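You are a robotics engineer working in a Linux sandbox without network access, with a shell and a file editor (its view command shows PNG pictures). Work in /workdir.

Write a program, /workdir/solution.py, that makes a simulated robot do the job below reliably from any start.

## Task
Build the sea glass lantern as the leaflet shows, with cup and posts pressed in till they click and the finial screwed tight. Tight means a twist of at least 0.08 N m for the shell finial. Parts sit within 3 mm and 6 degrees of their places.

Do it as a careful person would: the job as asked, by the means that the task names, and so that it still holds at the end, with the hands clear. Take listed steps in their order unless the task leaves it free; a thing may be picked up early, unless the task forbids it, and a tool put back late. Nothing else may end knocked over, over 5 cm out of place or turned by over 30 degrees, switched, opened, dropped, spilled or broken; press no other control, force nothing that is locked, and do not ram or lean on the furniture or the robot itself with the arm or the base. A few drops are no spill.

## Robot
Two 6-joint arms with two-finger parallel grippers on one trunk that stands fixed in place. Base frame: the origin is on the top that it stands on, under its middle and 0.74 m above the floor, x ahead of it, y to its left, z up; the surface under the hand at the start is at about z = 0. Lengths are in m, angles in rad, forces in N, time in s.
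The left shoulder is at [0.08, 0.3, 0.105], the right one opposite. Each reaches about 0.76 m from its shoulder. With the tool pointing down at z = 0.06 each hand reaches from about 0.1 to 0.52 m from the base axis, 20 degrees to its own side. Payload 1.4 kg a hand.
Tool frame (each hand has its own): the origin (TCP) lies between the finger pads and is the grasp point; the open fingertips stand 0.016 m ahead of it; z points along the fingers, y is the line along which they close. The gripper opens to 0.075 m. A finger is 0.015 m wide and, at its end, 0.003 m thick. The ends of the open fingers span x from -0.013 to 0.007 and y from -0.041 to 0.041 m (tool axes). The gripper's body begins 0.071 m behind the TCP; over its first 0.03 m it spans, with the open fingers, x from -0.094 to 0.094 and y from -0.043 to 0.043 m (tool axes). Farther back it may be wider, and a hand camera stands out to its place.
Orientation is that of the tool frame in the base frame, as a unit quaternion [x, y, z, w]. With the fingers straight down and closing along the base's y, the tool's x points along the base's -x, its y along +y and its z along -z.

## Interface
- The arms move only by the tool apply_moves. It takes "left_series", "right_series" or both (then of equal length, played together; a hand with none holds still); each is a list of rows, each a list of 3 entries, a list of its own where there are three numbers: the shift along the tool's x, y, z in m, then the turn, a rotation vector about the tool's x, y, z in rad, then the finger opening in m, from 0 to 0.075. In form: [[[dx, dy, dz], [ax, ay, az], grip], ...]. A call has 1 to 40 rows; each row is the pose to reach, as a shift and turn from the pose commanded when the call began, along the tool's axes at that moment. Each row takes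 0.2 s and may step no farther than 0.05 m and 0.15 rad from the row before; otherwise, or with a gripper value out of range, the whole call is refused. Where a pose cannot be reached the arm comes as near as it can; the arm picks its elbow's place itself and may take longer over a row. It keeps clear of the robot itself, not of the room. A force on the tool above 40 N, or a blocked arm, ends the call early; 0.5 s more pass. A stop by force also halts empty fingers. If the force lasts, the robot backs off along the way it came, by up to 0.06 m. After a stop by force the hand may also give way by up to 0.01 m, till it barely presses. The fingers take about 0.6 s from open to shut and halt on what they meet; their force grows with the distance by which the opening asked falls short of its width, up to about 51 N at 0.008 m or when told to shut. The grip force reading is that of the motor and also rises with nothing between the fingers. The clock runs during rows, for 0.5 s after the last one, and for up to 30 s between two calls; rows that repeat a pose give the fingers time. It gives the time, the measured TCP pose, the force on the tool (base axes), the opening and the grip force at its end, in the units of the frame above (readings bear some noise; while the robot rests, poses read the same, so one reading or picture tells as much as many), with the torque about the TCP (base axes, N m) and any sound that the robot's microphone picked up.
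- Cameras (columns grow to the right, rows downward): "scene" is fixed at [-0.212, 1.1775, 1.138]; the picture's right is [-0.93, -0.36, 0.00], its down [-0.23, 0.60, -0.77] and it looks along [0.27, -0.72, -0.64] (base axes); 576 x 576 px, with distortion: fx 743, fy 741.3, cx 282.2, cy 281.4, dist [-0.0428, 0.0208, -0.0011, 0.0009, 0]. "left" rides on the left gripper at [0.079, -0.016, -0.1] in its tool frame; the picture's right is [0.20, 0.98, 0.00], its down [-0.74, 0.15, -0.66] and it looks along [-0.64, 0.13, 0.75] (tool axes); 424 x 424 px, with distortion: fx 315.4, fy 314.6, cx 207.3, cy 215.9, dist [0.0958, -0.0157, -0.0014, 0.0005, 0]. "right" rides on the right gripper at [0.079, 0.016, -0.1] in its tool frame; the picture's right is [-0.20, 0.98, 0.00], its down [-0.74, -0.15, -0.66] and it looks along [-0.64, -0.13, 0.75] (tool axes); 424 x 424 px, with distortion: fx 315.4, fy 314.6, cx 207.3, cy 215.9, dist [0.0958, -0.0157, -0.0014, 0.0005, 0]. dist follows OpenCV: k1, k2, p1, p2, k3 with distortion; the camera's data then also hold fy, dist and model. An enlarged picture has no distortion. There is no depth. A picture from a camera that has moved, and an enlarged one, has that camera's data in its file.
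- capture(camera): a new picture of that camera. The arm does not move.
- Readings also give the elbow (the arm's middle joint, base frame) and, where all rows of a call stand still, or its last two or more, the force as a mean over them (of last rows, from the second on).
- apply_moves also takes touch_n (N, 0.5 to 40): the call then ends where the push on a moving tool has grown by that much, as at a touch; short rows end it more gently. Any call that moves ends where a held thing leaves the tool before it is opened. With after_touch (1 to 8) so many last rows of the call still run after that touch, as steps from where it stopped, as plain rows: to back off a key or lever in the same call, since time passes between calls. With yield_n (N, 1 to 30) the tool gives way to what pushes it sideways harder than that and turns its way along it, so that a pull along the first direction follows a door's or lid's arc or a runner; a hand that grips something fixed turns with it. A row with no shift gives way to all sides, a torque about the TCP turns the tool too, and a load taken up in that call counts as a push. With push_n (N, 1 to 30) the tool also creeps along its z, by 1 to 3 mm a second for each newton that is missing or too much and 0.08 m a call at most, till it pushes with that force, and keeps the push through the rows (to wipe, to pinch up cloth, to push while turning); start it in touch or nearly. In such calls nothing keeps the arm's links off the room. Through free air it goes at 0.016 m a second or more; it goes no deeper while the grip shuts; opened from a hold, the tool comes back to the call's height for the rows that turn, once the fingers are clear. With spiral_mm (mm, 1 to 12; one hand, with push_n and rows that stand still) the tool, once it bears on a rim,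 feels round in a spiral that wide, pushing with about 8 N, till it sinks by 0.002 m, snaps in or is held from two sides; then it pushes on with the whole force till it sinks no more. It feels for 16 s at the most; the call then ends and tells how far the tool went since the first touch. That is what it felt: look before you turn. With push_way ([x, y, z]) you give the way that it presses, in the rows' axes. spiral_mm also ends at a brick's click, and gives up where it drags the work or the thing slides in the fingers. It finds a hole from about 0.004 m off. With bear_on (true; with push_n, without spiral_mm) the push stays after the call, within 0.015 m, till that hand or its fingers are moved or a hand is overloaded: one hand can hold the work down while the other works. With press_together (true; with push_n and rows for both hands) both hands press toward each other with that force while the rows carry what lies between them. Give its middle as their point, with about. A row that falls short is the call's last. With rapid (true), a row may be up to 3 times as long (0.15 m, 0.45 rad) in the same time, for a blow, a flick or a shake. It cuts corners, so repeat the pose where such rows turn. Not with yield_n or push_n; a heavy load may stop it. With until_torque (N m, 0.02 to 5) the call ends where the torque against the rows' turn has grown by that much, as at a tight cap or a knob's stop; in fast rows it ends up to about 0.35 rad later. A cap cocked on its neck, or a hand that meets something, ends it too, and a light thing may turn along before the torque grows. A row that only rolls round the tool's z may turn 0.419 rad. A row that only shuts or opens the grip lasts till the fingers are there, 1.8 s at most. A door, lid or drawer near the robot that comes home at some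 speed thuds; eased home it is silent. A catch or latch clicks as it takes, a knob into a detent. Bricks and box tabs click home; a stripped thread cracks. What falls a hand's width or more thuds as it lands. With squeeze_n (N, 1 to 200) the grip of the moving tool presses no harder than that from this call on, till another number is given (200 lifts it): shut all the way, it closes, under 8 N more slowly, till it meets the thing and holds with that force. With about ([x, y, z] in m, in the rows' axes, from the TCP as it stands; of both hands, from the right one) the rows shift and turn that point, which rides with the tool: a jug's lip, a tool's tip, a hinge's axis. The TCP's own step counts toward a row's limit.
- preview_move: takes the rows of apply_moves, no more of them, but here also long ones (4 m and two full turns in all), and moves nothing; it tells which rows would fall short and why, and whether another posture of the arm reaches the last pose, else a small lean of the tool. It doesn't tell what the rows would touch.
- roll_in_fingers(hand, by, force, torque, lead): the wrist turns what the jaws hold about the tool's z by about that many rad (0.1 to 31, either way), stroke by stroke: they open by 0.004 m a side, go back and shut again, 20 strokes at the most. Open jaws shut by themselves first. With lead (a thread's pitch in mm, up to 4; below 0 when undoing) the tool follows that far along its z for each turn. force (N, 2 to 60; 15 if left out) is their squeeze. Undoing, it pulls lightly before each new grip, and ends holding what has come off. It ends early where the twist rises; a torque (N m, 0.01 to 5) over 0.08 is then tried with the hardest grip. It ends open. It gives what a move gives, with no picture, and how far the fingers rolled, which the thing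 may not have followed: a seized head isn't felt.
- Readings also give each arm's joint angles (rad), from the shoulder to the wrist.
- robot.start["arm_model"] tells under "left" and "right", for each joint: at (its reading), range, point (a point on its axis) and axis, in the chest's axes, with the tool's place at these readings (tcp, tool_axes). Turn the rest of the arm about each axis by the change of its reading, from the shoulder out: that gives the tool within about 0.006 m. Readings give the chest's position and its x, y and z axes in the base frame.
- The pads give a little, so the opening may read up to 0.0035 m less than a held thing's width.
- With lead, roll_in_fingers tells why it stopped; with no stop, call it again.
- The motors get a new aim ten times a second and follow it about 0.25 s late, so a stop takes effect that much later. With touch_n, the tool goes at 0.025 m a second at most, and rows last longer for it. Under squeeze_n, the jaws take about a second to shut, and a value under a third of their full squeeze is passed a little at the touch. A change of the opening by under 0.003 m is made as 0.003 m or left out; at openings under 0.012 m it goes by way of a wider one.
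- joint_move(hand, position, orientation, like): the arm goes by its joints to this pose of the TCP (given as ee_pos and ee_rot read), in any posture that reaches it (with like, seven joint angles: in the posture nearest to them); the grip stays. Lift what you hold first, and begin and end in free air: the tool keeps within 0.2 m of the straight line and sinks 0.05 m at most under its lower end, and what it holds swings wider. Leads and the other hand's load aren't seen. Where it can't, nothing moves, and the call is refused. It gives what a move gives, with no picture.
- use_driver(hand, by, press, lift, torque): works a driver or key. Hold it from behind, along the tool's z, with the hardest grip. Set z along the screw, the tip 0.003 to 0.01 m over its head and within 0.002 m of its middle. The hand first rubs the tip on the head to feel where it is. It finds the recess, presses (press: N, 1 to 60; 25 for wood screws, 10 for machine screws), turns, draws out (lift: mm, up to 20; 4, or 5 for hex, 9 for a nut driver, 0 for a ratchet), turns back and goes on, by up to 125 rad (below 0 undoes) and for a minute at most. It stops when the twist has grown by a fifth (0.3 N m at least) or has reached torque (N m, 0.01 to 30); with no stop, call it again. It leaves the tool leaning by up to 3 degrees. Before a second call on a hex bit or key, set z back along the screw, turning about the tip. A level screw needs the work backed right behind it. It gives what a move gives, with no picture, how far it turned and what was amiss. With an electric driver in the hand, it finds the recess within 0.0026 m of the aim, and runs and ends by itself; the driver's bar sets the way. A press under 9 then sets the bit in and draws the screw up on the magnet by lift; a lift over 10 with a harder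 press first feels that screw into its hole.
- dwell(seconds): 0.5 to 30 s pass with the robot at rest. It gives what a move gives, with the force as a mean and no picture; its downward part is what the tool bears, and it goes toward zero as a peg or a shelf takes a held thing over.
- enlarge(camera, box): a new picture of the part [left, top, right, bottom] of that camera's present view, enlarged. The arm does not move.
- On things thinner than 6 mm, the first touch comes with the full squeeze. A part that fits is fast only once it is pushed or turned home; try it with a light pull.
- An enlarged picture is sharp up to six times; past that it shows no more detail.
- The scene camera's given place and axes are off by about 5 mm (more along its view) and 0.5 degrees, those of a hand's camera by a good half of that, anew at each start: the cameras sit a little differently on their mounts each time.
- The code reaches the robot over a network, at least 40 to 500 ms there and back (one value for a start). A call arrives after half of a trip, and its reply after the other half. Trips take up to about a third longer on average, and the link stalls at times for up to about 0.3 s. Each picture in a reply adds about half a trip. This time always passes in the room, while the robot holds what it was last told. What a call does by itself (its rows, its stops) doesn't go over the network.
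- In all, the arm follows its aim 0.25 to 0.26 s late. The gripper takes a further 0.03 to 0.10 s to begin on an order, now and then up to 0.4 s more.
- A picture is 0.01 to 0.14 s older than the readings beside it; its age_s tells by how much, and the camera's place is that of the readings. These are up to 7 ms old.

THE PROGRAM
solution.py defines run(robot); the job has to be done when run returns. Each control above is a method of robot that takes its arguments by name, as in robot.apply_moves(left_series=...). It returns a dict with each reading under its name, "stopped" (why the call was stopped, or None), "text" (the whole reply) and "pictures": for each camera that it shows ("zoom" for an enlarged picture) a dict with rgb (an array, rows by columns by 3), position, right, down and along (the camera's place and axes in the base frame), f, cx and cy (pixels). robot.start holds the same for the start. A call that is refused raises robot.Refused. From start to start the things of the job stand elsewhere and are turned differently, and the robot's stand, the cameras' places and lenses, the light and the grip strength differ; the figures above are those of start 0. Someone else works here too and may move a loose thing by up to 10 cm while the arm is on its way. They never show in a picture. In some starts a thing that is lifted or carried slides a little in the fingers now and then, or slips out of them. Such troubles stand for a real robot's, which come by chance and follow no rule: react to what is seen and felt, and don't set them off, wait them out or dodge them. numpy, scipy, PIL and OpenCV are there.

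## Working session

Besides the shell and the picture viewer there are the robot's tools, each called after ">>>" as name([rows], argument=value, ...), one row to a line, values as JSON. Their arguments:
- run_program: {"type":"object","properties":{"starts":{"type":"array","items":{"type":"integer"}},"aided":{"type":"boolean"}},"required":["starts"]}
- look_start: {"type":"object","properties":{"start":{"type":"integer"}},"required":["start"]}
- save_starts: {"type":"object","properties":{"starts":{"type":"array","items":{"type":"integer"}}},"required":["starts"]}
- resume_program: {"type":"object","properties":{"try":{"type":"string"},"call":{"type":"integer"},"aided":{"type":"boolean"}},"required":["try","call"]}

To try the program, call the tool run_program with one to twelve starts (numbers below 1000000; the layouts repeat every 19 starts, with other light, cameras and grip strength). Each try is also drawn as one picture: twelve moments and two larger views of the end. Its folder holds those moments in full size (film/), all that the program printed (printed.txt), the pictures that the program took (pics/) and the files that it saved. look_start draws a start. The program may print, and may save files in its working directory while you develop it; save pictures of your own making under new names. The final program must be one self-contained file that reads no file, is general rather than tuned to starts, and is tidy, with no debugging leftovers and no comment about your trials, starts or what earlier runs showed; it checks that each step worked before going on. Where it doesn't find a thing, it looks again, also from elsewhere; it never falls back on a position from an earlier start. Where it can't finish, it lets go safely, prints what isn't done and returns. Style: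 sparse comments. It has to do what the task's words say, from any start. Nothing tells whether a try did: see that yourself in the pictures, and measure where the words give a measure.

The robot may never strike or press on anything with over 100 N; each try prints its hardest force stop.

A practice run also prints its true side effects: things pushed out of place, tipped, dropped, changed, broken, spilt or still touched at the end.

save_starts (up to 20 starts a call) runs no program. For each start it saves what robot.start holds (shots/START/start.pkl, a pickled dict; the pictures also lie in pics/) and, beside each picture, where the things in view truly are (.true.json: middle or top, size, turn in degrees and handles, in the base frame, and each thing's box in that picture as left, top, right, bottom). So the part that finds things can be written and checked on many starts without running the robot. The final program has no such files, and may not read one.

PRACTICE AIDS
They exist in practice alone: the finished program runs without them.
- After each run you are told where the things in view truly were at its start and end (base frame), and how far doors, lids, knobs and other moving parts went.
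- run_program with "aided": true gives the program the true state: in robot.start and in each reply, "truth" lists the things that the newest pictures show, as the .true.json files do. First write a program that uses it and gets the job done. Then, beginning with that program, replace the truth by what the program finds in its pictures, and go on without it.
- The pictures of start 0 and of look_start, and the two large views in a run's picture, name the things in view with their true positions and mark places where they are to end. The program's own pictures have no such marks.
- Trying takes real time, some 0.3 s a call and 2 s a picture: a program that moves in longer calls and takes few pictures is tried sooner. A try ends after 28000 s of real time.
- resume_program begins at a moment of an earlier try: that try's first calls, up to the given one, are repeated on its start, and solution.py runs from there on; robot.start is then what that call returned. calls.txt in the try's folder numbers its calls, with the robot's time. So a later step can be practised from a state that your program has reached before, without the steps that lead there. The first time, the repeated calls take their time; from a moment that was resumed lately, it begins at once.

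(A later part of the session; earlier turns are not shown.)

```bash
cd /workdir && cat src/a_kin.py src/b_shape.py src/c_world.py
```

```text
"""Builds the sea glass lantern with two arms, guided by models of its parts that are fitted to the pictures."""
import collections
import contextlib
import itertools
import math

import cv2
import numpy as np
from scipy.sparse.csgraph import dijkstra
from scipy.spatial import ConvexHull, cKDTree
from scipy.spatial.transform import Rotation

HANDS = ('left', 'right')
UP = np.array([0.0, 0.0, 1.0])


# ---------------------------------------------------------------- geometry

def unit(v):
    v = np.asarray(v, float)
    return v / np.maximum(np.linalg.norm(v, axis=-1, keepdims=True), 1e-12)


def turn(vector):
    return cv2.Rodrigues(np.asarray(vector, float))[0]


def turn_vector(R):
    return Rotation.from_matrix(R).as_rotvec()


def axis_turn(axis, angle):
    angle = np.asarray(angle, float)
    R = np.zeros(angle.shape + (3, 3))
    i, j = (axis + 1) % 3, (axis + 2) % 3
    R[..., axis, axis] = 1
    R[..., i, i] = R[..., j, j] = np.cos(angle)
    R[..., j, i] = np.sin(angle)
    R[..., i, j] = -np.sin(angle)
    return R


def pose(p=(0, 0, 0), R=None):
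    p = np.asarray(p, float)
    R = np.eye(3) if R is None else R
    T = np.zeros(np.broadcast_shapes(p.shape[:-1], R.shape[:-2]) + (4, 4))
    T[..., :3, :3], T[..., :3, 3], T[..., 3, 3] = R, p, 1
    return T


def flat_pose(x, y, z=0.0, yaw=0.0):
    return pose((x, y, z), axis_turn(2, yaw))


def inverse(T):
    R = np.swapaxes(T[..., :3, :3], -1, -2)
    return pose(-(R @ T[..., :3, 3:])[..., 0], R)


def apply(T, points):
    return np.asarray(points, float) @ np.swapaxes(T[..., :3, :3], -1, -2) + (T[:3, 3] if T.ndim == 2 else T[..., None, :3, 3])


def shifted(T, by):
    T = T.copy()
    T[..., :3, 3] += by
    return T


def nudged(T, step):
    """The pose T, shifted and turned about its own origin along the outer axes."""
    return pose(T[:3, 3] + step[:3], turn(step[3:]) @ T[:3, :3])


def difference(A, B):
    """The step that takes pose B to pose A."""
    return np.r_[A[:3, 3] - B[:3, 3], turn_vector(A[:3, :3] @ B[:3, :3].T)]


def yaw_of(T):
    return math.atan2(T[1, 0] - T[0, 1], T[0, 0] + T[1, 1])


def tilt_of(T):
    return math.acos(np.clip(T[2, 2], -1, 1))


def wrap(angle, period=2 * math.pi):
    return (angle + period / 2) % period - period / 2


def down_tool(heading, tilt):
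    """Tool axes: fingers down and leaning by tilt toward the heading, closing across the heading."""
    return axis_turn(2, heading) @ axis_turn(1, -np.asarray(tilt, float)) @ DOWN


# ---------------------------------------------------------------- arms

DOWN = np.diag([-1.0, 1.0, -1.0])
FOOT = {'left': np.array([0.06, 0.3, 0.0]), 'right': np.array([0.06, -0.3, 0.0])}
SHOULDER = np.array([0.02, 0.0, 0.105])
UPPER_ARM = np.array([0.0, 0.0, 0.264])
FOREARM = np.array([0.245, 0.0, 0.06])
WRIST = np.array([0.0, 0.0, -0.074])
WRIST_TO_TCP = np.array([0.044, 0.0, 0.1663])
JOINT_LOW = np.array([-2.58, -1.535, 0.035, -1.535, -1.535, -2.059])
JOINT_HIGH = np.array([2.58, 2.059, 3.054, 1.535, 1.535, 2.059])
LIMIT_ROOM = 0.03
LINK_MASSES = ((1, 1, 1.2, (0, 0, 0.158)), (2, 2, 0.9, (0.122, 0, 0.03)), (3, 3, 0.45, (0.05, 0, -0.05)),
               (5, 5, 0.9, (-0.044, 0, -0.1)))


def links(q):
    """Frames of the turret, upper arm, forearm, wrist, hand and tool, from the arm's foot."""
    q = np.asarray(q, float)
    R0 = axis_turn(2, q[..., 0])
    R1 = R0 @ axis_turn(1, q[..., 1])
    R2 = R1 @ axis_turn(1, q[..., 2] - math.pi / 2)
    R3 = R2 @ axis_turn(1, q[..., 3] - math.pi / 2)
    R4 = R3 @ axis_turn(0, q[..., 4])
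    R5 = R4 @ axis_turn(2, q[..., 5]) @ DOWN
    shoulder = R0 @ SHOULDER
    elbow = shoulder + R1 @ UPPER_ARM
    wrist = elbow + R2 @ FOREARM
    centre = wrist + R3 @ WRIST
    return [pose(R=R0), pose(shoulder, R1), pose(elbow, R2), pose(wrist, R3), pose(centre, R4), pose(centre + R5 @ WRIST_TO_TCP, R5)]


def joint_lines(frames):
    """A point on each joint's axis, and the axis."""
    which = ((0, 2), (1, 1), (2, 1), (3, 1), (4, 0), (4, 2))
    return (np.stack([frames[k][..., :3, 3] for k, _ in which], -2),
            np.stack([frames[k][..., :3, axis] for k, axis in which], -2))


def gravity_load(q):
    """The torque that the arm's weight puts on each joint."""
    frames = links(q)
    points, axes = joint_lines(frames)
    load = np.zeros(np.shape(q))
    for link, last_joint, mass, middle in LINK_MASSES:
        lever = apply(frames[link], [middle]) - points
        load[..., :last_joint + 1] += (np.cross(lever, -9.81 * mass * UP) * axes).sum(-1)[..., :last_joint + 1]
    return load


class Arm:
    """An arm whose foot and joint angles differ from its readings by the given errors."""

    def __init__(self, hand, foot_error=(0,) * 6, offsets=0.0):
        self.hand, self.foot = hand, nudged(pose(FOOT[hand]), np.asarray(foot_error, float))
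        self.offsets, self.low, self.high = offsets, JOINT_LOW + offsets, JOINT_HIGH + offsets

    def links(self, q):
        return [self.foot @ frame for frame in links(q)]

    def forward(self, q):
        return self.foot @ links(q)[-1]

    def reach(self, T):
        """Joint angles for tool poses, and the room that is left to the nearest limit (below 0: out of reach)."""
        T = inverse(self.foot) @ T
        R = T[..., :3, :3]
        centre = T[..., :3, 3] - R @ WRIST_TO_TCP
        q0 = np.arctan2(centre[..., 1], centre[..., 0])
        M = axis_turn(2, -q0) @ R @ DOWN
        pitch = np.arctan2(M[..., 0, 2], M[..., 2, 2])
        q4 = np.arcsin(np.clip(-M[..., 1, 2], -1, 1))
        q5 = np.arctan2(M[..., 1, 0], M[..., 1, 1])
        radius = np.hypot(centre[..., 0], centre[..., 1])
        x = radius - SHOULDER[0] - WRIST[2] * np.sin(pitch)
        z = centre[..., 2] - SHOULDER[2] - WRIST[2] * np.cos(pitch)
        a, b = UPPER_ARM[2], np.linalg.norm(FOREARM)
        bend = np.arccos(np.clip((x * x + z * z - a * a - b * b) / (2 * a * b), -1, 1))
        q1 = np.arctan2(x, z) - np.arctan2(b * np.sin(bend), a + b * np.cos(bend))
        q2 = bend + math.atan2(FOREARM[2], FOREARM[0])
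        q = np.stack([q0, q1, q2, wrap(pitch + math.pi - q1 - q2), q4, q5], -1)
        room = np.minimum(q - self.low, self.high - q).min(-1)
        return q, np.minimum(room, np.minimum(bend - 0.3, (radius - 0.07) * 10)) - LIMIT_ROOM

    def solve(self, T):
        return self.reach(T)[0]

    def jacobian(self, q, point):
        points, axes = joint_lines(self.links(q))
        return np.c_[np.cross(axes, point - points), axes].T


AS_READ = {hand: Arm(hand) for hand in HANDS}


def joint_reading(reply, hand):
    return AS_READ[hand].solve(pose(reply[hand + '_ee_pos'], Rotation.from_quat(reply[hand + '_ee_rot']).as_matrix()))


# ---------------------------------------------------------------- shapes

class Solid:
    """A convex solid, given by its corners."""

    def __init__(self, *corners):
        self.corners = np.vstack(corners).astype(float)
        planes = ConvexHull(self.corners).equations
        self.planes = planes[np.unique(planes.round(5) + 0.0, axis=0, return_index=True)[1]]
        self.middle = (self.corners.min(0) + self.corners.max(0)) / 2
        self.radius = np.linalg.norm(self.corners - self.middle, axis=1).max()

    def distance(self, points):
        return (points @ self.planes[:, :3].T + self.planes[:, 3]).max(-1)

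    def hides(self, points, eye, grow):
        """Which of the points the solid hides from the eye."""
        near = passes_near(points, eye, self.middle, self.radius + 2 * abs(grow))
        if near.any():
            height = points[near] @ self.planes[:, :3].T + self.planes[:, 3] - grow
            slope = (eye - points[near]) @ self.planes[:, :3].T
            at = -height / np.where(np.abs(slope) < 1e-12, 1e-12, slope)
            enter = np.where(slope <= -1e-12, at, 0).max(1)
            leave = np.where(slope > -1e-12, at, 1).min(1)
            near[near] = np.maximum(enter, 0) < np.minimum(leave, 1)
        return near


def passes_near(points, eye, middle, radius):
    rays = eye - points
    along = np.clip(((middle - points) * rays).sum(-1) / (rays * rays).sum(-1), 0, 1)
    return np.linalg.norm(points + along[..., None] * rays - middle, axis=-1) < radius


def box(x, y, z):
    return Solid(list(itertools.product(x, y, z)))


def rectangle(half_x, half_y, z, x=0.0, y=0.0):
    return np.array([(x + a * half_x, y + b * half_y, z) for a, b in ((1, 1), (-1, 1), (-1, -1), (1, -1))])


def square(half, z, x=0.0, y=0.0):
    return rectangle(half, half, z, x, y)


def circle(radius, z, n=16):
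    a = np.arange(n) * 2 * math.pi / n
    return np.c_[radius * np.cos(a), radius * np.sin(a), np.full(n, z)]


def turned(profile, n=24):
    return Solid(*[circle(r, z, n) for r, z in profile])


def walls(profile):
    return [a + b for a, b in zip(profile, profile[1:])]


def loop(points):
    return list(zip(points, np.roll(points, -1, 0)))


def cage(*levels):
    """The edges of a stack of polygons."""
    return [e for level in levels for e in loop(level)] + [e for a, b in zip(levels, levels[1:]) for e in zip(a, b)]


def quarters(*points):
    return [np.vstack(points) @ axis_turn(2, k * math.pi / 2).T for k in range(4)]


def along_edges(edges, lengths, gap):
    """Evenly spread points on edges, and the edge of each."""
    counts = np.clip(np.round(lengths / gap), 1, 60).astype(int)
    edge = np.repeat(np.arange(len(edges)), counts)
    share = (np.arange(len(edge)) - np.repeat(np.cumsum(counts) - counts, counts) + 0.5) / counts[edge]
    return edges[edge, 0] + (edges[edge, 1] - edges[edge, 0]) * share[:, None], edge


class Shape:
    """Solids that hide, a hull that collides, and the edges that show in a picture."""

    def __init__(self, solids, edges=(), rings=(), cones=(), hull=None, period=math.pi / 2):
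        self.solids, self.hull, self.cones, self.period = list(solids), list(hull or solids), list(cones), period
        ring_edges = [e for r, z in rings for e in loop(circle(r * 1.001, z, 36 if r > 0.005 else 12))]
        self.edges = np.array(list(edges) + ring_edges).reshape(-1, 2, 3)
        self.corners = np.vstack([s.corners for s in self.hull])
        self.middle = (self.corners.min(0) + self.corners.max(0)) / 2
        self.radius = np.linalg.norm(self.corners - self.middle, axis=1).max()
        self.skin = self.spread_over_hull(300)

    def spread_over_hull(self, count):
        faces = np.vstack([s.corners[ConvexHull(s.corners).simplices] for s in self.hull])
        area = np.linalg.norm(np.cross(faces[:, 1] - faces[:, 0], faces[:, 2] - faces[:, 0]), axis=1)
        random = np.random.default_rng(0)
        chosen = faces[random.choice(len(faces), count, p=area / area.sum())]
        return (chosen * random.dirichlet(np.ones(3), count)[..., None]).sum(1)

    def edges_from(self, eye):
        """The edges, with the outlines that the round walls have from this eye."""
        outlines = []
        for r0, z0, r1, z1 in self.cones:
            cosine = (r0 + (r1 - r0) * (eye[2] - z0) / (z1 - z0)) / max(math.hypot(*eye[:2]), 1e-6)
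            if abs(cosine) < 1:
                for a in math.atan2(eye[1], eye[0]) + np.array([-1, 1]) * math.acos(cosine):
                    outlines.append([(r * math.cos(a), r * math.sin(a), z) for r, z in ((r0, z0), (r1, z1))])
        return np.vstack([self.edges, np.reshape(outlines, (-1, 2, 3))])

    def hides(self, points, eye, grow=-0.0002):
        hidden = passes_near(points, eye, self.middle, self.radius + 2 * abs(grow))
        if hidden.any():
            hidden[hidden] = np.any([solid.hides(points[hidden], eye, grow) for solid in self.solids], 0)
        return hidden

    def distance(self, points):
        return np.min([s.distance(points) for s in self.hull], 0)


# ---------------------------------------------------------------- the kit

BASE_TOP = 0.026
PITCH = 0.048
SOCKET = 0.0105
SOCKET_FLOOR = 0.012
POST_SHOULDER = 0.114
POST_LENGTH = 0.124
PANE_HALF = 0.0435
PANE_HEIGHT = 0.098
FRAME_HEIGHT = 0.012
ROOF_EAVE = 0.0095
ROOF_TOP = 0.0505
STUD_TIP = 0.0585
CUP_FLOOR = 0.011
CUP_HEIGHT = 0.024
WICK, WICK_RADIUS = np.linspace(0.051, 0.0535, 6)[:, None] * UP, 0.0008


def base_shape():
    pin = [(0.00375, BASE_TOP), (0.00375, 0.0318), (0.0026, 0.033)]
    solids = [box((-0.07, 0.07), (-0.07, 0.07), (0.002, SOCKET_FLOOR)), turned(pin, 12)]
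    for strip in ((-0.07, -PITCH - SOCKET), (SOCKET - PITCH, PITCH - SOCKET), (PITCH + SOCKET, 0.07)):
        solids += [box(strip, (-0.07, 0.07), (0.002, BASE_TOP)), box((-0.07, 0.07), strip, (0.002, BASE_TOP))]
    edges = cage(square(0.07, 0.002), square(0.07, BASE_TOP))
    for x, y, _ in square(PITCH, 0):
        edges += loop(square(SOCKET, BASE_TOP, x, y))
    return Shape(solids, edges, cones=walls(pin), hull=[box((-0.07, 0.07), (-0.07, 0.07), (0, BASE_TOP)), solids[1]])


def post_shape():
    pin = [(0.0029, 0.112), (0.0029, 0.121), (0.0012, POST_LENGTH)]
    middle = (0.00597, 0.00597)
    bars = quarters(square(0.00403, BASE_TOP - SOCKET_FLOOR, *middle), square(0.00403, 0.11, *middle), square(0.00262, POST_SHOULDER, *middle))
    foot = [square(0.01, 0), square(0.01, BASE_TOP - SOCKET_FLOOR)]
    edges = loop(foot[0]) + list(zip(*foot))
    for bar in bars:
        edges += list(zip(bar[[0, 1, 3]], bar[[4, 5, 7]])) + cage(bar[4:8], bar[8:])
    solids = [box((-0.004, 0.004), (-0.004, 0.004), (0, 0.112)), turned(pin, 12), Solid(*foot)] + [Solid(bar) for bar in bars]
    return Shape(solids, edges, cones=walls(pin), hull=[Solid(square(0.01, 0), square(0.01, POST_SHOULDER)), solids[1]])


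def pane_shape():
    half = [(PANE_HALF - 0.003, 0), (PANE_HALF, 0.003), (PANE_HALF, PANE_HEIGHT - 0.003), (PANE_HALF - 0.003, PANE_HEIGHT)]
    faces = [np.array([(x, y, z) for x, z in half + [(-x, z) for x, z in half[::-1]]]) for y in (-0.0015, 0.0015)]
    return Shape([Solid(*faces)], loop(faces[0]) + loop(faces[1]), period=math.pi)


def frame_shape():
    bars = quarters(list(itertools.product((0.0392, 0.061), (-0.061, 0.061), (0, FRAME_HEIGHT))))
    edges = [e for half in (0.0392, 0.061) for e in cage(square(half, 0), square(half, FRAME_HEIGHT))]
    for x, y, _ in square(PITCH, 0):
        edges += loop(square(0.00365, FRAME_HEIGHT, x, y))
    return Shape([Solid(bar) for bar in bars], edges)


def roof_shape():
    levels = [square(0.055, ROOF_EAVE), square(0.017, 0.0307), square(0.017, ROOF_TOP)]
    stud = [(0.0029, ROOF_TOP), (0.0029, STUD_TIP)]
    solids = [Solid(*levels[:2]), Solid(*levels[1:]), turned(stud, 12), Solid(square(0.037, 0), square(0.038, ROOF_EAVE))]
    return Shape(solids, cage(*levels), rings=stud, cones=walls(stud))


def cup_shape():
    outer, inner = circle(0.0235, 0, 18), circle(0.0223, 0, 18)
    wall = [(0.0235, 0.009), (0.0235, CUP_HEIGHT)]
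    foot = turned([(0.0115, 0), (0.0115, 0.009)])
    solids = [foot, turned([wall[0], (0.0235, CUP_FLOOR)])]
    solids += [Solid([p + z * UP for p in (outer[k], outer[k - 1], inner[k], inner[k - 1]) for _, z in wall]) for k in range(18)]
    return Shape(solids, rings=wall + [(0.022, CUP_HEIGHT), (0.0115, 0), (0.004, 0)], cones=walls(wall), hull=[foot, turned(wall)], period=0)
< truncated lines 385-388 >
...l = [(0.02, 0.0008), (0.02, 0.0492)]
    return Shape([turned(wall, 36)], rings=wall, cones=walls(wall), period=0)


def finial_shape():
    collar = [(0.0125, 0), (0.0125, 0.011)]
    shell = [(0.0124, 0.011), (0.0138, 0.0145), (0.0138, 0.0222), (0.0014, 0.044)]
    return Shape([turned(collar), turned(shell)], rings=collar + [(0.0041, 0), shell[2]], cones=walls(collar) + walls(shell), period=0)


def block_shape(half_x, half_y, height):
    levels = [rectangle(half_x, half_y, z) for z in (0, height)]
    return Shape([Solid(*levels)], cage(*levels), period=math.pi)


def leaflet_shape():
    sheet = np.array([(-0.0965, 0.209, 0.004), (-0.0965, -0.209, 0.004), (0.056, -0.209, 0.265), (0.056, 0.209, 0.265)])
    return Shape([Solid(sheet, rectangle(0.0965, 0.209, 0))], loop(sheet), period=2 * math.pi)


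SHAPES = {'base': base_shape(), 'post': post_shape(), 'pane': pane_shape(), 'frame': frame_shape(), 'roof': roof_shape(),
          'cup': cup_shape(), 'candle': candle_shape(), 'finial': finial_shape(), 'leaflet': leaflet_shape(),
          'post block': block_shape(0.1, 0.03, 0.028), 'pane block': block_shape(0.085, 0.052, 0.026)}
KIT = ('leaflet', 'base', 'roof', 'pane block', 'post block', 'frame', 'candle', 'cup', 'finial')
RACKS = {'post block': ('post', [flat_pose(x, 0, 0.008) for x in (-0.075, -0.025, 0.025, 0.075)]),
         'pane block': ('pane', [flat_pose(x, 0, 0.008, math.pi / 2) for x in (-0.06, -0.02, 0.02, 0.06)])}


# ---------------------------------------------------------------- the robot's own body

# Sections of a finger: z, back edge x, inner face y, outer face y.
FINGER_SECTIONS = np.array([(0.016, -0.006, 0.0, 0.003), (-0.005, -0.023, 0.0005, 0.007), (-0.038, -0.05, 0.002, 0.018),
                            (-0.058, -0.094, 0.003, 0.024)])
FINGER_FRONT = 0.007


def finger_shape():
    levels = [list(itertools.product((back, FINGER_FRONT), (inner, outer), (z,))) for z, back, inner, outer in FINGER_SECTIONS]
    return Shape([Solid(*levels[:3]), Solid(*levels[2:])])


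def finger_balls():
    balls = []
    for z in (0.0143, 0.009, 0.003, -0.004, -0.012, -0.022, -0.034, -0.046, -0.056):
        back, inner, outer = (np.interp(-z, -FINGER_SECTIONS[:, 0], FINGER_SECTIONS[:, k]) for k in (1, 2, 3))
        r = (outer - inner) / 2
        for x in np.linspace(back + r, FINGER_FRONT - r, int((FINGER_FRONT - back) / (1.6 * r + 0.004)) + 2):
            balls.append((x, inner + r, z, r))
    return np.array(balls)


def rod(start, end, radius, count):
    return np.c_[np.linspace(start, end, count), np.full(count, radius)]


FINGER, FINGER_BALLS = finger_shape(), finger_balls()
PALM = Shape([box((-0.094, 0.009), (-0.07, 0.07), (-0.085, -0.056))])
LINK_BALLS = {
    1: np.vstack([rod((0, 0, 0), (0, 0, 0.2), 0.045, 5), rod((0, 0, 0.264), (0, 0, 0.264), 0.056, 1)]),
    2: np.vstack([rod((0.04, 0, 0.05), (0.245, 0, 0.06), 0.044, 6)]),
    3: np.vstack([rod((0.045, 0, -0.074), (0.075, 0, -0.074), 0.041, 2), rod((0.04, 0, -0.025), (0.04, 0, -0.025), 0.042, 1)]),
    5: np.vstack([rod((-0.044, 0, -0.105), (-0.044, 0, -0.17), 0.035, 3), rod((-0.005, 0, -0.122), (0.06, 0, -0.122), 0.017, 4),
                  rod((-0.08, 0, -0.097), (-0.08, 0, -0.097), 0.02, 1)]
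                 + [rod((-0.083, y, -0.074), (-0.004, y, -0.074), 0.016, 5) for y in (-0.031, 0, 0.031)])}
POLE = np.vstack([rod((0, 0, 0.0), (0, 0, 0.075), 0.062, 3), rod((0, 0, 0.085), (-0.22, 0, 0.62), 0.035, 16)])
UPPER_ARM_BALLS = len(LINK_BALLS[1])


# The controller will not let these balls on the right hand touch these rounded boxes (middle, half size, rounding).
GUARD_FINGER = np.array([(5, 3, 9, 17), (-15, 2, 1, 20), (1, 7, -31, 24), (-39, 4, -36, 29), (-76, 10, -62, 33), (-3, 14, -61, 28)]) / 1000
GUARD_PALM = np.array([(-76, 20, -77, 36), (-76, -20, -77, 36), (-12, 24, -75, 34), (-12, -24, -75, 34), (-42, 0, -115, 46),
                       (-48, 0, -173, 46), (84, 20, -110, 29), (77, 16, -130, 21), (31, 11, -118, 21)]) / 1000
GUARD_UPPER_ARM = (((-0.002, 0, 0.018), (0, 0, 0.02), 0.033), ((0.005, 0, 0.12), (0.009, 0.007, 0.1), 0.007))
GUARD_FOOT = ((0, 0, 0.016), (0.011, 0.08, 0.029), 0.015)


def guard_balls(hand, gap):
    finger = GUARD_FINGER + (0, gap / 2, 0, 0)
    return np.vstack([finger, finger * (1, -1, 1, 1), GUARD_PALM * (1, 1 if hand == 'right' else -1, 1, 1)])


def box_distance(points, middle, half, rounding):
    beyond = np.abs(points - middle) - half
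    return np.linalg.norm(np.maximum(beyond, 0), axis=-1) + np.minimum(beyond.max(-1), 0) - rounding


def guard_distance(hand, readings, balls):
    frames = AS_READ[hand].links(readings)
    points = apply(frames[5], balls[:, :3])
    gaps = [box_distance(apply(inverse(frames[1]), points), *part) for part in GUARD_UPPER_ARM]
    gaps += [box_distance(points - foot, *GUARD_FOOT) for foot in FOOT.values()]
    return (np.min(gaps, 0) - balls[:, 3]).min(1)


def arm_balls(arm, q, gap):
    """Middles and radii of balls that fill the arm, from the shoulder to the fingertips."""
    frames = arm.links(q)
    camera = (0.085, -0.017 if arm.hand == 'left' else 0.017, -0.107, 0.027)
    finger = FINGER_BALLS + (0, gap / 2, 0, 0)
    groups = dict(LINK_BALLS)
    groups[5] = np.vstack([groups[5], camera, finger, finger * (1, -1, 1, 1)])
    return (np.concatenate([apply(frames[k], balls[:, :3]) for k, balls in groups.items()], -2),
            np.concatenate([balls[:, 3] for balls in groups.values()]))


# ---------------------------------------------------------------- what is known of the world

DEGREE = math.pi / 180
PLAY = np.array([0.0025, 0, 0, 0, 0, 0.0007])
# The errors of an arm: joint offsets, stray errors that change with posture, sag for each N m, and the place of its foot.
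ARM_ERRORS = np.array([np.zeros(6), np.zeros(6), [0, 0.0012, 0.0017, 0.0052, 0.01, 0.005], [0, 0, 0, 0, -0.012, 0]])
ARM_SPREAD = np.array([[0.008, 0.008, 0.009, 0.048, 0.028, 0.04], [0.0022, 0.0022, 0.0026, 0.0034, 0.0034, 0.0034],
                       [0, 0.0003, 0.0003, 0.002, 0.003, 0.003], [0.025, 0.015, 0.01, 0.004, 0.006, 0]])
ARM_TERMS = {'left': np.arange(24).reshape(4, 6), 'right': np.arange(24, 48).reshape(4, 6)}
BODY_COUNT = 20
FRONT_WALL = 0.72
TABLE_SIZE = (0.78, 0.98)
IN_RACK = np.array([0.0003, 0.0003, 0.0002, 0.0035, 0.0035, 0.005])


def spread(shift, height, tilt, yaw):
    return np.array([shift, shift, height, tilt * DEGREE, tilt * DEGREE, yaw * DEGREE])


def twists(point, axes):
    return np.block([[axes, np.cross(point, axes.T).T], [np.zeros((3, 3)), axes]])


class Body:
    """A camera or a thing. Its pose is held relative to its parent: the table (None), a hand or another body."""

    def __init__(self, kind, slot):
        self.kind, self.slot, self.shape = kind, slot, SHAPES.get(kind)
        self.parent, self.anchor = None, None
        self.checked, self.seated, self.blueness, self.grasps, self.lost_at = False, False, 0.0, [], None

    def __str__(self):
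        return self.kind

    @property
    def root(self):
        return self.parent if isinstance(self.parent, Body) else self


class World:
    """One Kalman filter over the errors of both arms, the mounts of the cameras and the poses of all things."""

    def __init__(self, start):
        size = 48 + 6 * BODY_COUNT
        self.x, self.P, self.bodies = np.zeros(size), np.zeros((size, size)), []
        self.q = {hand: joint_reading(start, hand) for hand in HANDS}
        self.gap = {hand: start[hand + '_finger_gap'] for hand in HANDS}
        self.wall = -0.47
        self.play = {hand: np.zeros(6) for hand in HANDS}
        self.cameras = {camera: self.add('camera') for camera in HANDS + ('scene',)}
        self.put(self.cameras['scene'], camera_pose(start['pictures']['scene']), spread(0.006, 0.015, 0.5, 0.5))
        for hand, terms in ARM_TERMS.items():
            self.x[terms], self.P[terms, terms] = ARM_ERRORS, ARM_SPREAD ** 2
            tool = AS_READ[hand].forward(self.q[hand])
            self.put(self.cameras[hand], inverse(tool) @ camera_pose(start['pictures'][hand]), spread(0.002, 0.004, 0.3, 0.3), hand)
            # The readings are truest in the resting posture.
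            self.x, self.P = self.corrected(self.x, self.P, self.slopes(hand, tool[:3, 3]), tool[:3, 3] - self.pose(hand)[:3, 3],
                                            np.full(3, 0.002 ** -2))
        self.kit = [self.add(kind) for kind in KIT]
        for rack, (kind, places) in RACKS.items():
            for place in places:
                self.kit.append(self.add(kind))
                self.put(self.kit[-1], place, IN_RACK, self.all(rack)[0])

    def add(self, kind):
        first = 48 + 6 * len(self.bodies)
        self.bodies.append(Body(kind, slice(first, first + 6)))
        return self.bodies[-1]

    def all(self, kind):
        return [body for body in self.kit if body.kind == kind]

    def things(self):
        return [body for body in self.kit if body.root.anchor is not None]

    def missing(self):
        return [body for body in self.kit if body.anchor is None]

    def unchecked(self):
        return [body for body in self.things() if body.parent is None and not body.checked]

    def children(self, parent):
        return [body for body in self.kit if body.parent == parent]

    def family(self, body):
        return [body] + self.children(body)

    def put(self, body, local, sigmas, parent=None, about=None):
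        """Set a pose in the parent's frame afresh; the sigmas hold along the body's own axes, or those of about."""
        body.parent, body.anchor = parent, local.copy()
        self.x[body.slot], self.P[body.slot], self.P[:, body.slot] = 0, 0, 0
        self.doubt(body, sigmas, about)

    def forget(self, body):
        body.parent, body.anchor, body.checked, body.seated = None, None, False, False

    def lose(self, body):
        body.lost_at = apply(self.pose(body), body.shape.middle) * (1, 1, 0)
        self.forget(body)

    def doubt(self, body, sigmas, about=None):
        local = self.local(body)
        about = local if about is None else about
        A = np.zeros((6, 6))
        A[:3, :3] = A[3:, 3:] = about[:3, :3]
        A[:3, 3:] = np.cross(about[:3, :3].T, local[:3, 3] - about[:3, 3]).T
        self.P[body.slot, body.slot] += (A * sigmas ** 2) @ A.T

    def local(self, body):
        return nudged(body.anchor, self.x[body.slot])

    def height(self, body):
        return max([body.shape.corners[:, 2].max()] + [apply(self.local(child), child.shape.corners)[:, 2].max() for child in self.children(body)])

    def on_table(self, points):
        x, y = FRONT_WALL - points[..., 0], points[..., 1] - self.wall
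        return (x > 0) & (x < TABLE_SIZE[0]) & (y > -0.1) & (y < TABLE_SIZE[1])

    def arm(self, hand):
        return Arm(hand, self.x[ARM_TERMS[hand][3]], self.x[ARM_TERMS[hand][0]])

    def joint_errors(self, hand, q):
        offsets, stray, sag, _ = self.x[ARM_TERMS[hand]]
        return offsets + stray + sag * gravity_load(q)

    def joints(self, hand):
        """The joint angles as they truly are."""
        return self.q[hand] + self.joint_errors(hand, self.q[hand]) + self.play[hand]

    def note_joints(self, hand, q, by_way_of=()):
        """Take new readings. The farther the arm has gone, the less is still known of its stray errors."""
        for step in np.diff([self.q[hand], *by_way_of, q], axis=0):
            self.play[hand] = np.clip(self.play[hand] - step, -PLAY, PLAY)
        moved = np.abs(q - self.q[hand])
        keep = math.exp(-np.linalg.norm(moved) / 0.7) * (1 - 0.2 * np.minimum(moved / 0.01, 1))
        terms = ARM_TERMS[hand][1]
        self.x[terms] *= keep
        self.P[terms] *= keep[:, None]
        self.P[:, terms] *= keep
        self.P[terms, terms] += (1 - keep ** 2) * ARM_SPREAD[1] ** 2
        self.q[hand] = q

    def pose(self, node):
        if node is None:
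            return np.eye(4)
        return self.arm(node).forward(self.joints(node)) if node in HANDS else self.pose(node.parent) @ self.local(node)

    def motion(self, node):
        """The pose of a hand or body, and its twist about the origin for a change in each term of the state."""
        G = np.zeros((6, len(self.x)))
        if node is None:
            return np.eye(4), G
        if node in HANDS:
            arm, q = self.arm(node), self.joints(node)
            J = arm.jacobian(q, np.zeros(3))
            G[:, ARM_TERMS[node].ravel()] = np.c_[J, J, J * gravity_load(q), twists(arm.foot[:3, 3], np.eye(3))]
            return arm.forward(q), G
        above, G = self.motion(node.parent)
        T = above @ self.local(node)
        G[:, node.slot] = twists(T[:3, 3], above[:3, :3])
        return T, G

    def slopes(self, node, point):
        """How a point that rides on a hand or body moves with each term of the state."""
        G = self.motion(node)[1]
        return G[:3] + np.cross(G[3:].T, point).T

    def doubt_between(self, a, b, point):
        """The largest level doubt of where a point of a lies on b, and its direction."""
        J = (self.slopes(a, point) - self.slopes(b, point))[:2]
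        values, vectors = np.linalg.eigh(J @ self.P @ J.T)
        return math.sqrt(values[1]), np.r_[vectors[:, 1], 0]

    def corrected(self, x0, P, slopes, misses, weights):
        """One step of the iterated update from the prior x0, P; gives the new state and its covariance."""
        used = np.flatnonzero(slopes.any(0))
        J = slopes[:, used]
        H = J.T @ (J * weights[:, None])
        gain = np.linalg.solve(np.eye(len(used)) + P[np.ix_(used, used)] @ H, P[used]).T
        x = x0 + gain @ (J.T @ (weights * misses) + H @ (self.x - x0)[used])
        P = P - gain @ H @ P[used]
        return x, (P + P.T) / 2

    def balls(self, hand):
        return np.column_stack(arm_balls(self.arm(hand), self.joints(hand), self.gap[hand]))

    def hidden(self, points, camera, eye, but=(), hands=HANDS):
        """Which points the robot, or things other than those named, hide from a camera at eye."""
        hidden = np.zeros(len(points), bool)
        covers = [(body.shape, self.pose(body), -0.0002) for body in self.things() if body not in but]
        balls = [POLE]
        for hand in hands:
            tool = self.pose(hand)
            for side in (1, -1):
                finger = tool @ pose((0, side * self.gap[hand] / 2, 0), np.diag([1.0, side, 1.0]))
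                covers.append((FINGER, finger, 0.0015))
            if hand == camera:
                covers.append((PALM, tool, 0.0))
            else:
                balls.append(self.balls(hand)[:-2 * len(FINGER_BALLS)])
        for shape, T, grow in covers:
            back = inverse(T)
            hidden |= shape.hides(apply(back, points), apply(back, eye), grow)
        balls = np.vstack(balls)
        return hidden | passes_near(points[:, None], eye, balls[:, :3], balls[:, 3]).any(1)
```

```bash
cd /workdir && cat src/d_see.py src/d_spot.py
```

```text
# ---------------------------------------------------------------- pictures

BINS = 8
EDGE_CONTRAST = 0.3


def camera_pose(data):
    u, _, v = np.linalg.svd(np.array([data['right'], data['down'], data['along']], float).T)
    return pose(data['position'], u @ v)


def edge_worth(gradient):
    return gradient ** 2 / (gradient ** 2 + EDGE_CONTRAST ** 2)


class Picture:
    """A picture without distortion."""

    def __init__(self, camera, data):
        self.camera, self.f, self.centre = camera, data['f'], np.array([data['cx'], data['cy']])
        self.rgb = np.asarray(data['rgb'])
        self.size = np.array(self.rgb.shape[1::-1])
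        if 'dist' in data:
            K = np.array([[self.f, 0, data['cx']], [0, data['fy'], data['cy']], [0, 0, 1]])
            even = np.array([K[0], [0, self.f, data['cy']], K[2]])
            maps = cv2.initUndistortRectifyMap(K, np.asarray(data['dist'], float), None, even, tuple(self.size), cv2.CV_32FC1)
            self.rgb = cv2.remap(self.rgb, *maps, cv2.INTER_CUBIC, borderMode=cv2.BORDER_REPLICATE)
        self.tone = cv2.GaussianBlur(np.sqrt(self.rgb.astype(np.float32) + 4), (0, 0), 0.7)
        self.maps = {}

    def pixels(self, eye, points):
        seen = apply(inverse(eye), points)
        return seen[..., :2] / np.maximum(seen[..., 2:], 1e-3) * self.f + self.centre

    def rays(self, eye, pixels):
        pixels = np.atleast_2d(pixels)
        return np.c_[(pixels - self.centre) / self.f, np.ones(len(pixels))] @ eye[:3, :3].T

    def shows(self, pixels, border=4):
        return ((pixels > border) & (pixels < self.size - 1 - border)).all(-1)

    def edges_across(self, pixels, normals, reach, count=4):
        """Offsets and worth of the strongest edges on the lines through the pixels."""
        steps = np.arange(-reach - 1, reach + 2)[:, None]
        profile = 0
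        for side in (-1.5, 0, 1.5):
            at = (pixels[:, None] + steps * normals[:, None] + side * (normals[:, ::-1] * (1, -1))[:, None]).astype(np.float32)
            profile = profile + cv2.remap(self.tone, at, None, cv2.INTER_LINEAR, borderMode=cv2.BORDER_REPLICATE) / 3
        gradient = np.linalg.norm(profile[:, 2:] - profile[:, :-2], axis=2) / 2
        a, b, c = gradient[:, :-2], gradient[:, 1:-1], gradient[:, 2:]
        peaks = np.where((b > a) & (b >= c), b, 0)
        offsets = np.arange(1 - reach, reach) + np.clip(0.5 * (a - c) / np.minimum(a - 2 * b + c, -1e-6), -0.5, 0.5)
        best = np.argsort(-peaks, 1)[:, :count]
        return np.take_along_axis(offsets, best, 1), edge_worth(np.take_along_axis(peaks, best, 1))

    def edge_maps(self, cell):
        """For each direction, how clearly an edge runs near each cell of the shrunken picture."""
        if cell not in self.maps:
            tone = cv2.resize(self.tone, None, fx=1 / cell, fy=1 / cell, interpolation=cv2.INTER_AREA)
            gx, gy = cv2.Sobel(tone, -1, 1, 0, scale=1 / 8), cv2.Sobel(tone, -1, 0, 1, scale=1 / 8)
            xx, xy, yy = (gx * gx).sum(2), (gx * gy).sum(2), (gy * gy).sum(2)
            maps = []
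            for a in np.arange(BINS) * math.pi / BINS:
                across = xx * math.cos(a) ** 2 + xy * math.sin(2 * a) + yy * math.sin(a) ** 2
                worth = across / (across + EDGE_CONTRAST ** 2) * (across > 0.8 * (xx + yy))
                maps.append(cv2.GaussianBlur(worth.astype(np.float32), (0, 0), 1.0))
            self.maps[cell] = np.minimum(np.array(maps) * 1.3, 1)
        return self.maps[cell]

    def shift_scores(self, outlines, cell, window):
        """For each outline (pixels, normals), how well it lies on edges at every shift within the window."""
        n = int(window / cell) + 1
        maps = np.pad((self.edge_maps(cell) * 255).astype(np.uint8), ((0, 0), (2 * n + 1,) * 2, (2 * n + 1,) * 2), constant_values=25)
        patches = np.lib.stride_tricks.sliding_window_view(maps, (2 * n + 1, 2 * n + 1), (1, 2))
        scores = []
        for pixels, normals in outlines:
            at = np.clip(np.round((pixels + 0.5) / cell - 0.5).astype(int) + n + 1, 0, np.array(patches.shape[2:0:-1]) - 1)
            direction = np.round(np.arctan2(normals[:, 1], normals[:, 0]) / math.pi * BINS).astype(int) % BINS
            scores.append(patches[direction, at[:, 1], at[:, 0]].sum(0, dtype=np.float32) / (255 * max(len(at), 20)))
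        return np.array(scores), np.stack(np.meshgrid(*[np.arange(-n, n + 1) * cell] * 2), -1)


def outline(picture, eye, shape, T, gap, border=4):
    """Points on the edges of a shape that face the camera, in its own frame, with their pixels and normals."""
    local_eye = apply(inverse(T), eye[:3, 3])
    edges = shape.edges_from(local_eye)
    edges = edges[(apply(inverse(eye) @ T, edges)[..., 2] > 0.02).all(1)]
    ends = picture.pixels(eye, apply(T, edges))
    lengths = np.linalg.norm(ends[:, 1] - ends[:, 0], axis=1)
    points, edge = along_edges(edges, lengths, gap)
    pixels = picture.pixels(eye, apply(T, points))
    keep = picture.shows(pixels, border) & ((np.arange(len(edge)) * 0.618034) % 1 < lengths[edge] / gap)
    keep[keep] = ~shape.hides(points[keep], local_eye)
    return points[keep], pixels[keep], (unit(ends[:, 1] - ends[:, 0])[:, ::-1] * (-1, 1))[edge[keep]]


class Sight:
    """The edges of some bodies, as a picture should show them."""

    def __init__(self, world, picture, bodies, gap, border=4, covers=True):
        self.world, self.picture, self.bodies = world, picture, bodies
        eye = world.pose(world.cameras[picture.camera])
        poses = [world.pose(body) for body in bodies]
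        parts = [outline(picture, eye, body.shape, T, gap, border) for body, T in zip(bodies, poses)]
        owner = np.concatenate([np.full(len(part[0]), k) for k, part in enumerate(parts)])
        points, pixels, normals = (np.vstack(column) for column in zip(*parts))
        placed = np.vstack([apply(T, part[0]) for T, part in zip(poses, parts)])
        seen = ~world.hidden(placed, picture.camera, eye[:3, 3], bodies) if covers else np.ones(len(placed), bool)
        for k, (body, T) in enumerate(zip(bodies, poses)):
            rest = seen & (owner != k)
            seen[rest] = ~body.shape.hides(apply(inverse(T), placed[rest]), apply(inverse(T), eye[:3, 3]))
        self.owner, self.points, self.pixels, self.normals = owner[seen], points[seen], pixels[seen], normals[seen]
        self.scale = picture.f / np.linalg.norm(placed[seen] - eye[:3, 3], axis=1)

    def __len__(self):
        return len(self.points)

    def project(self):
        """Where the points lie for the present state, and how they move with each of its terms."""
        eye, eye_motion = self.world.motion(self.world.cameras[self.picture.camera])
        pixels, slopes = np.zeros((len(self), 2)), np.zeros((len(self), 2, len(self.world.x)))
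        for k in np.unique(self.owner):
            T, motion = self.world.motion(self.bodies[k])
            mine = self.owner == k
            points = apply(T, self.points[mine])
            seen = apply(inverse(eye), points)
            flat = seen[:, :2] / seen[:, 2:]
            pull = (eye[:3, :2].T - flat[..., None] * eye[:3, 2]) * self.picture.f / seen[:, 2, None, None]
            pixels[mine] = flat * self.picture.f + self.picture.centre
            slopes[mine] = np.concatenate([pull, np.cross(points[:, None], pull)], 2) @ (motion - eye_motion)
        return pixels, slopes


def align(world, picture, bodies):
    """Search as widely as the state is in doubt, and move it to where the bodies' edges meet the picture's."""
    P = world.P
    for _ in range(3):
        sight = Sight(world, picture, bodies, 8, -10)
        if len(sight) < 12:
            return
        some = np.unique(np.linspace(0, len(sight) - 1, 220).astype(int))
        pixels, slopes = (a[some] for a in sight.project())
        used = np.flatnonzero(slopes.any((0, 1)))
        values, vectors = np.linalg.eigh(P[np.ix_(used, used)])
        moves = slopes[..., used] @ (vectors * np.sqrt(np.maximum(values, 0)))
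        mean = moves.mean(0)
        shift_doubt = mean @ mean.T + np.eye(2) * 4
        window = min(3.2 * math.sqrt(shift_doubt.diagonal().max()) + 2, 160)
        modes, sizes, _ = np.linalg.svd((moves - mean).reshape(2 * len(some), -1), full_matrices=False)
        modes, sizes = (modes * sizes).T[:4].reshape(-1, len(some), 2), sizes[:4] / math.sqrt(len(some))
        for cell in (1, 1.5, 2, 3, 4):
            halves = np.round(sizes / cell * 1.0).astype(int)
            if np.prod(2 * halves + 1) * (window / cell) ** 2 < 45000:
                break
        halves = np.minimum(halves, (4, 2, 1, 0)[:len(halves)])
        grid = np.array(list(itertools.product(*[np.arange(-h, h + 1) * 2.4 / (h + 0.5) for h in halves])))
        guesses = pixels + np.tensordot(grid, modes, 1)
        scores, shifts = picture.shift_scores([(guess, sight.normals[some]) for guess in guesses], cell, window)
        scores -= 0.004 * ((grid ** 2).sum(1)[:, None, None] + (shifts @ np.linalg.inv(shift_doubt) * shifts).sum(2))
        k, row, column = np.unravel_index(scores.argmax(), scores.shape)
        weights = np.full(2 * len(some), 2.0 / len(some) / cell ** 2)
        x0 = world.x
        for _ in range(2):
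            world.x, narrowed = world.corrected(x0, P, slopes.reshape(len(weights), -1), (guesses[k] + shifts[row, column] - pixels).ravel(), weights)
            pixels, slopes = (a[some] for a in sight.project())
        P = narrowed
        if cell < 2:
            return


def fit(world, picture, bodies, x0):
    """Lay the bodies' edges on the picture's. Gives the new covariance, and each body's share of edges met and count."""
    for reach, blur in ((7, 2.5), (4, 1.3), (3, 0.8)):
        sight = Sight(world, picture, bodies, 5)
        if len(sight) < 12:
            return world.P, np.zeros(len(bodies)), np.zeros(len(bodies))
        offsets, worth = picture.edges_across(sight.pixels, sight.normals, reach)
        for _ in range(3):
            pixels, slopes = sight.project()
            misses = offsets - ((pixels - sight.pixels) * sight.normals).sum(1)[:, None]
            odds = worth * np.exp(-misses ** 2 / (2 * (blur ** 2 + (0.0001 * sight.scale[:, None]) ** 2)))
            odds /= odds.sum(1, keepdims=True) + 0.1
            met = odds.sum(1)
            totals = np.bincount(sight.owner, met, len(bodies))
            weights = met * np.minimum(1, 20 / (totals + 1e-9))[sight.owner] / (0.6 ** 2 + (0.00012 * sight.scale) ** 2)
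            world.x, P = world.corrected(x0, world.P, np.einsum('nij,ni->nj', slopes, sight.normals),
                                         (odds * misses).sum(1) / (met + 1e-9), weights)
    counts = np.bincount(sight.owner, minlength=len(bodies))
    return P, np.bincount(sight.owner, met > 0.5, len(bodies)) / np.maximum(counts, 1), counts


def observe(world, picture, bodies, least=0.7, fewest=25, each=0.0):
    """Update the world from a picture. True if the bodies were seen, False if they should have been, else None."""
    x0 = world.x
    if len(Sight(world, picture, bodies, 5)) < fewest:
        return None
    align(world, picture, bodies)
    P, shares, counts = fit(world, picture, bodies, x0)
    doubt = np.sqrt(world.P.diagonal()) + 1e-9
    surprise = (world.x - x0) / doubt @ np.linalg.solve(world.P / np.outer(doubt, doubt) + 1e-9 * np.eye(len(x0)), (world.x - x0) / doubt)
    world.last = (bodies[0].kind, shares @ counts / max(counts.sum(), 1), counts.sum(), surprise)  # DEBUG
    if counts.sum() >= 0.8 * fewest and shares @ counts > least * counts.sum() and (shares[counts > 25] >= each).all() and surprise < 60:
        world.P = P
        return True
    world.x = x0
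    return False


# ---------------------------------------------------------------- spotting things that are not yet known

# Colours as log red/green, log blue/green and log green, beside those of the table's wood: middle and spread.
WOOD = np.array([0.23, -0.42, 5.05])
COLOURS = {'wood': ((0, 0, -0.1), (0.035, 0.055, 0.35)), 'slate': ((-0.21, 0.36, 0), (0.04, 0.05, 0.25)),
           'white': ((-0.15, 0.27, 0.25), (0.05, 0.06, 0.2)), 'shell': ((-0.07, 0.15, -0.15), (0.04, 0.05, 0.35)),
           'copper': ((0.45, -0.35, -0.7), (0.1, 0.2, 0.5)), 'wax': ((0.32, -0.85, -0.3), (0.1, 0.35, 0.35)),
           'brass': ((0.22, -1.05, -0.65), (0.09, 0.35, 0.45)), 'blue': ((-0.35, 0.76, -0.85), (0.12, 0.14, 0.25)),
           'green': ((-0.6, -0.4, -0.55), (0.28, 0.22, 0.25))}
# For each kind its colours, the width and height of the patch that they make, and how far off its middle that may lie.
Patch = collections.namedtuple('Patch', 'colours width height reach')
PATCHES = {'leaflet': Patch(('white', 'shell'), 0.12, 0.13, 0.2), 'base': Patch(('slate',), 0.04, 0.02, 0.05),
           'roof': Patch(('copper',), 0.03, 0.02, 0.04), 'pane block': Patch(('blue', 'green'), 0.05, 0.06, 0.08),
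           'post block': Patch(('shell', 'white'), 0.05, 0.07, 0.1), 'frame': Patch(('white',), 0.05, 0.01, 0.07),
           'candle': Patch(('wax',), 0.015, 0.025, 0.025), 'cup': Patch(('brass', 'white'), 0.015, 0.015, 0.025),
           'finial': Patch(('shell', 'white', 'brass'), 0.012, 0.014, 0.025), 'post': Patch(('shell', 'white'), 0.025, 0.01, 0.05),
           'pane': Patch(('blue', 'green'), 0.03, 0.003, 0.05)}
# The tilts in degrees at which things can lie, besides standing.
LYING = {'post': (90,), 'candle': (90,), 'cup': (90, 180), 'finial': (90, 119.6)}
# The leaflet faces the robot, within this range.
LEAFLET_TURN = 0.7
CELL = 0.005
FLOOR_GRID = np.stack(np.meshgrid(np.arange(-0.1, 1.1, CELL), np.arange(-0.9, 0.6, CELL), [0.0]), -1)[:, :, 0]


def tints(picture, pixels):
    logs = np.log(picture.tone ** 2 + 2)
    red, green, blue = np.moveaxis(cv2.remap(logs, pixels.astype(np.float32), None, cv2.INTER_LINEAR, borderMode=cv2.BORDER_REPLICATE), -1, 0)
    return np.stack([red - green, blue - green, green], -1)


def likeness(tint, colours):
    """How surely the tints are of one of the colours rather than of bare wood or anything else."""
    def odds(colour):
        middle, width = COLOURS[colour]
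        return np.exp(-0.5 * (((tint - middle) / width) ** 2).sum(-1))

    best = np.max([odds(colour) for colour in colours], 0)
    return best / (best + odds('wood') + 0.03)


def tints_of(world, picture, bodies):
    """The tints of what shows of some bodies."""
    eye = world.pose(world.cameras[picture.camera])
    points = np.vstack([apply(world.pose(body), 0.9 * body.shape.skin + 0.1 * body.shape.middle) for body in bodies])
    pixels = picture.pixels(eye, points)
    pixels = pixels[picture.shows(pixels) & ~world.hidden(points, picture.camera, eye[:3, 3], bodies)]
    return tints(picture, pixels[None])[0] if len(pixels) else np.zeros((0, 3))


class Scan:
    """The colours of a picture, laid out on the plane of the table; what is known there is blanked."""

    def __init__(self, world, picture):
        self.world, self.picture = world, picture
        eye = world.pose(world.cameras[picture.camera])
        self.eye, pixels = eye[:3, 3], picture.pixels(eye, FLOOR_GRID)
        self.bare = picture.shows(pixels, 1) & (apply(inverse(eye), FLOOR_GRID)[..., 2] > 0.05)
        self.tint = tints(picture, np.clip(pixels, 0, picture.size))
        self.blank_known()
        wood = self.tint[self.bare & world.on_table(FLOOR_GRID) & (np.abs(self.tint - WOOD) < (0.13, 0.15, 0.7)).all(-1)]
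        self.wood = np.median(wood, 0) if len(wood) > 200 else WOOD

    def blank_known(self):
        coarse = self.bare[::2, ::2].copy()
        coarse[coarse] = ~self.world.hidden(FLOOR_GRID[::2, ::2][coarse] + 0.001 * UP, self.picture.camera, self.eye)
        self.bare &= cv2.resize(coarse.astype(np.uint8), self.bare.shape[::-1], interpolation=cv2.INTER_NEAREST) > 0

    def patches(self, kind, count):
        """The middles of the patches on the table that have the colours and the size of a kind of thing, the best first."""
        colours, width, height, _ = PATCHES[kind]
        middles = self.eye + (FLOOR_GRID - self.eye) * (1 - height / self.eye[2])
        bare = (cv2.erode(self.bare.astype(np.uint8), np.ones((3, 3))) > 0) & self.world.on_table(middles)
        like = np.zeros(bare.shape, np.float32)
        like[bare] = likeness(self.tint[bare] - self.wood, colours)
        score = cv2.GaussianBlur(like, (0, 0), width / CELL) - 0.8 * cv2.GaussianBlur(like, (0, 0), 2 * width / CELL)
        peaks = (score >= cv2.dilate(score, np.ones((int(width / CELL) * 2 + 1,) * 2))) & (score > 0.05)
        order = np.argsort(-score[peaks])[:count]
        self.scores = score[peaks][order]  # DEBUG
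        return middles[peaks][order]


def rests_of(kind):
    """The poses in which a thing can rest on the table, with its middle over the origin."""
    shape, rests = SHAPES[kind], [np.eye(4)]
    for tilt in LYING.get(kind, ()):
        R = axis_turn(1, tilt * DEGREE)
        rests.append(pose((*-(R @ shape.middle)[:2], -(shape.corners @ R[2]).min()), R))
    return rests


def match(world, picture, body, spot):
    """Put a body in the resting pose near a spot in which its edges meet the picture's best."""
    eye = world.pose(world.cameras[picture.camera])
    scale = picture.f / np.linalg.norm(spot - eye[:3, 3])
    cell = min((1, 1.5, 2, 3, 4), key=lambda cell: abs(cell - body.shape.radius * scale / 35))
    step = 2.5 * cell / (body.shape.radius * scale)
    poses, outlines = [], []
    for rest in rests_of(body.kind)[:None if body.lost_at is not None or body.kind == 'finial' else 1]:
        period = max(body.shape.period, step) if abs(rest[2, 2]) > 0.99 else 2 * math.pi
        period = LEAFLET_TURN if body.kind == 'leaflet' else period
        for yaw in np.linspace(-period / 2, period / 2, int(period / step + 0.999), endpoint=False):
            poses.append(flat_pose(*spot[:2], 0, yaw) @ rest)
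            world.put(body, poses[-1], np.zeros(6))
            sight = Sight(world, picture, world.family(body), 3 * cell, -500, covers=False)
            outlines.append((sight.pixels, sight.normals))
    scores, shifts = picture.shift_scores(outlines, cell, PATCHES[body.kind].reach * scale)
    counts = np.array([len(pixels) for pixels, _ in outlines])
    scores *= (counts / max(counts.max(), 1))[:, None, None] ** 0.2
    k, row, column = np.unravel_index(scores.argmax(), scores.shape)
    ray = picture.rays(eye, picture.pixels(eye, spot) + shifts[row, column])[0]
    moved = eye[:3, 3] + ray * (spot[2] - eye[2, 3]) / min(ray[2], -1e-3)
    world.put(body, shifted(poses[k], moved - spot), spread(0.04, 0.0002, 0.1, 8), about=flat_pose(*moved[:2]))


def right_way_round(world, picture, candle):
    """Tell the ends of a lying candle apart by the wick. False if the end that faces the camera is hidden."""
    eye, T = world.pose(world.cameras[picture.camera]), world.pose(candle)
    ways = [T, T @ pose(2 * candle.shape.middle, axis_turn(0, math.pi))]
    near, far = sorted(ways, key=lambda way: np.linalg.norm(apply(way, WICK[0]) - eye[:3, 3]))
    wick = apply(near, WICK)
    if world.hidden(wick, picture.camera, eye[:3, 3], [candle]).any():
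        return False
    pixels = picture.pixels(eye, wick)
    across = np.tile(unit(pixels[-1] - pixels[0])[::-1] * (-1, 1), (len(pixels), 1))
    half = WICK_RADIUS * picture.f / np.linalg.norm(wick[0] - eye[:3, 3])
    offsets, worth = picture.edges_across(pixels, across, int(2 * half) + 4)
    sides = [(worth * (np.abs(offsets - side * (half + 0.5)) < half + 1)).max(1) for side in (-1, 1)]
    note('   wick', np.median(np.minimum(*sides)))  # DEBUG
    world.put(candle, near if np.median(np.minimum(*sides)) > 0.55 else far, spread(0.002, 0.0002, 0.1, 3), about=flat_pose(*T[:3, 3]))
    return True


def table_edge(world, picture):
    """Where the table ends on the right, if the picture shows it."""
    eye = world.pose(world.cameras[picture.camera])
    for y in np.arange(-0.44, -0.68, -0.003):
        points = np.linspace((0, y, 0), (0.7, y, 0), 70)
        pixels = picture.pixels(eye, points)
        seen = picture.shows(pixels) & (apply(inverse(eye), points)[:, 2] > 0.05)
        pixels = pixels[seen & ~world.hidden(points, picture.camera, eye[:3, 3])] if seen.sum() > 20 else ()
        if len(pixels) > 20:
            offsets, worth = picture.edges_across(pixels, np.tile(unit(pixels[-1] - pixels[0])[::-1] * (-1, 1), (len(pixels), 1)), 4)
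            if ((worth > 0.5) & (np.abs(offsets) < 2)).any(1).mean() > 0.75:
                return y
    return None
```

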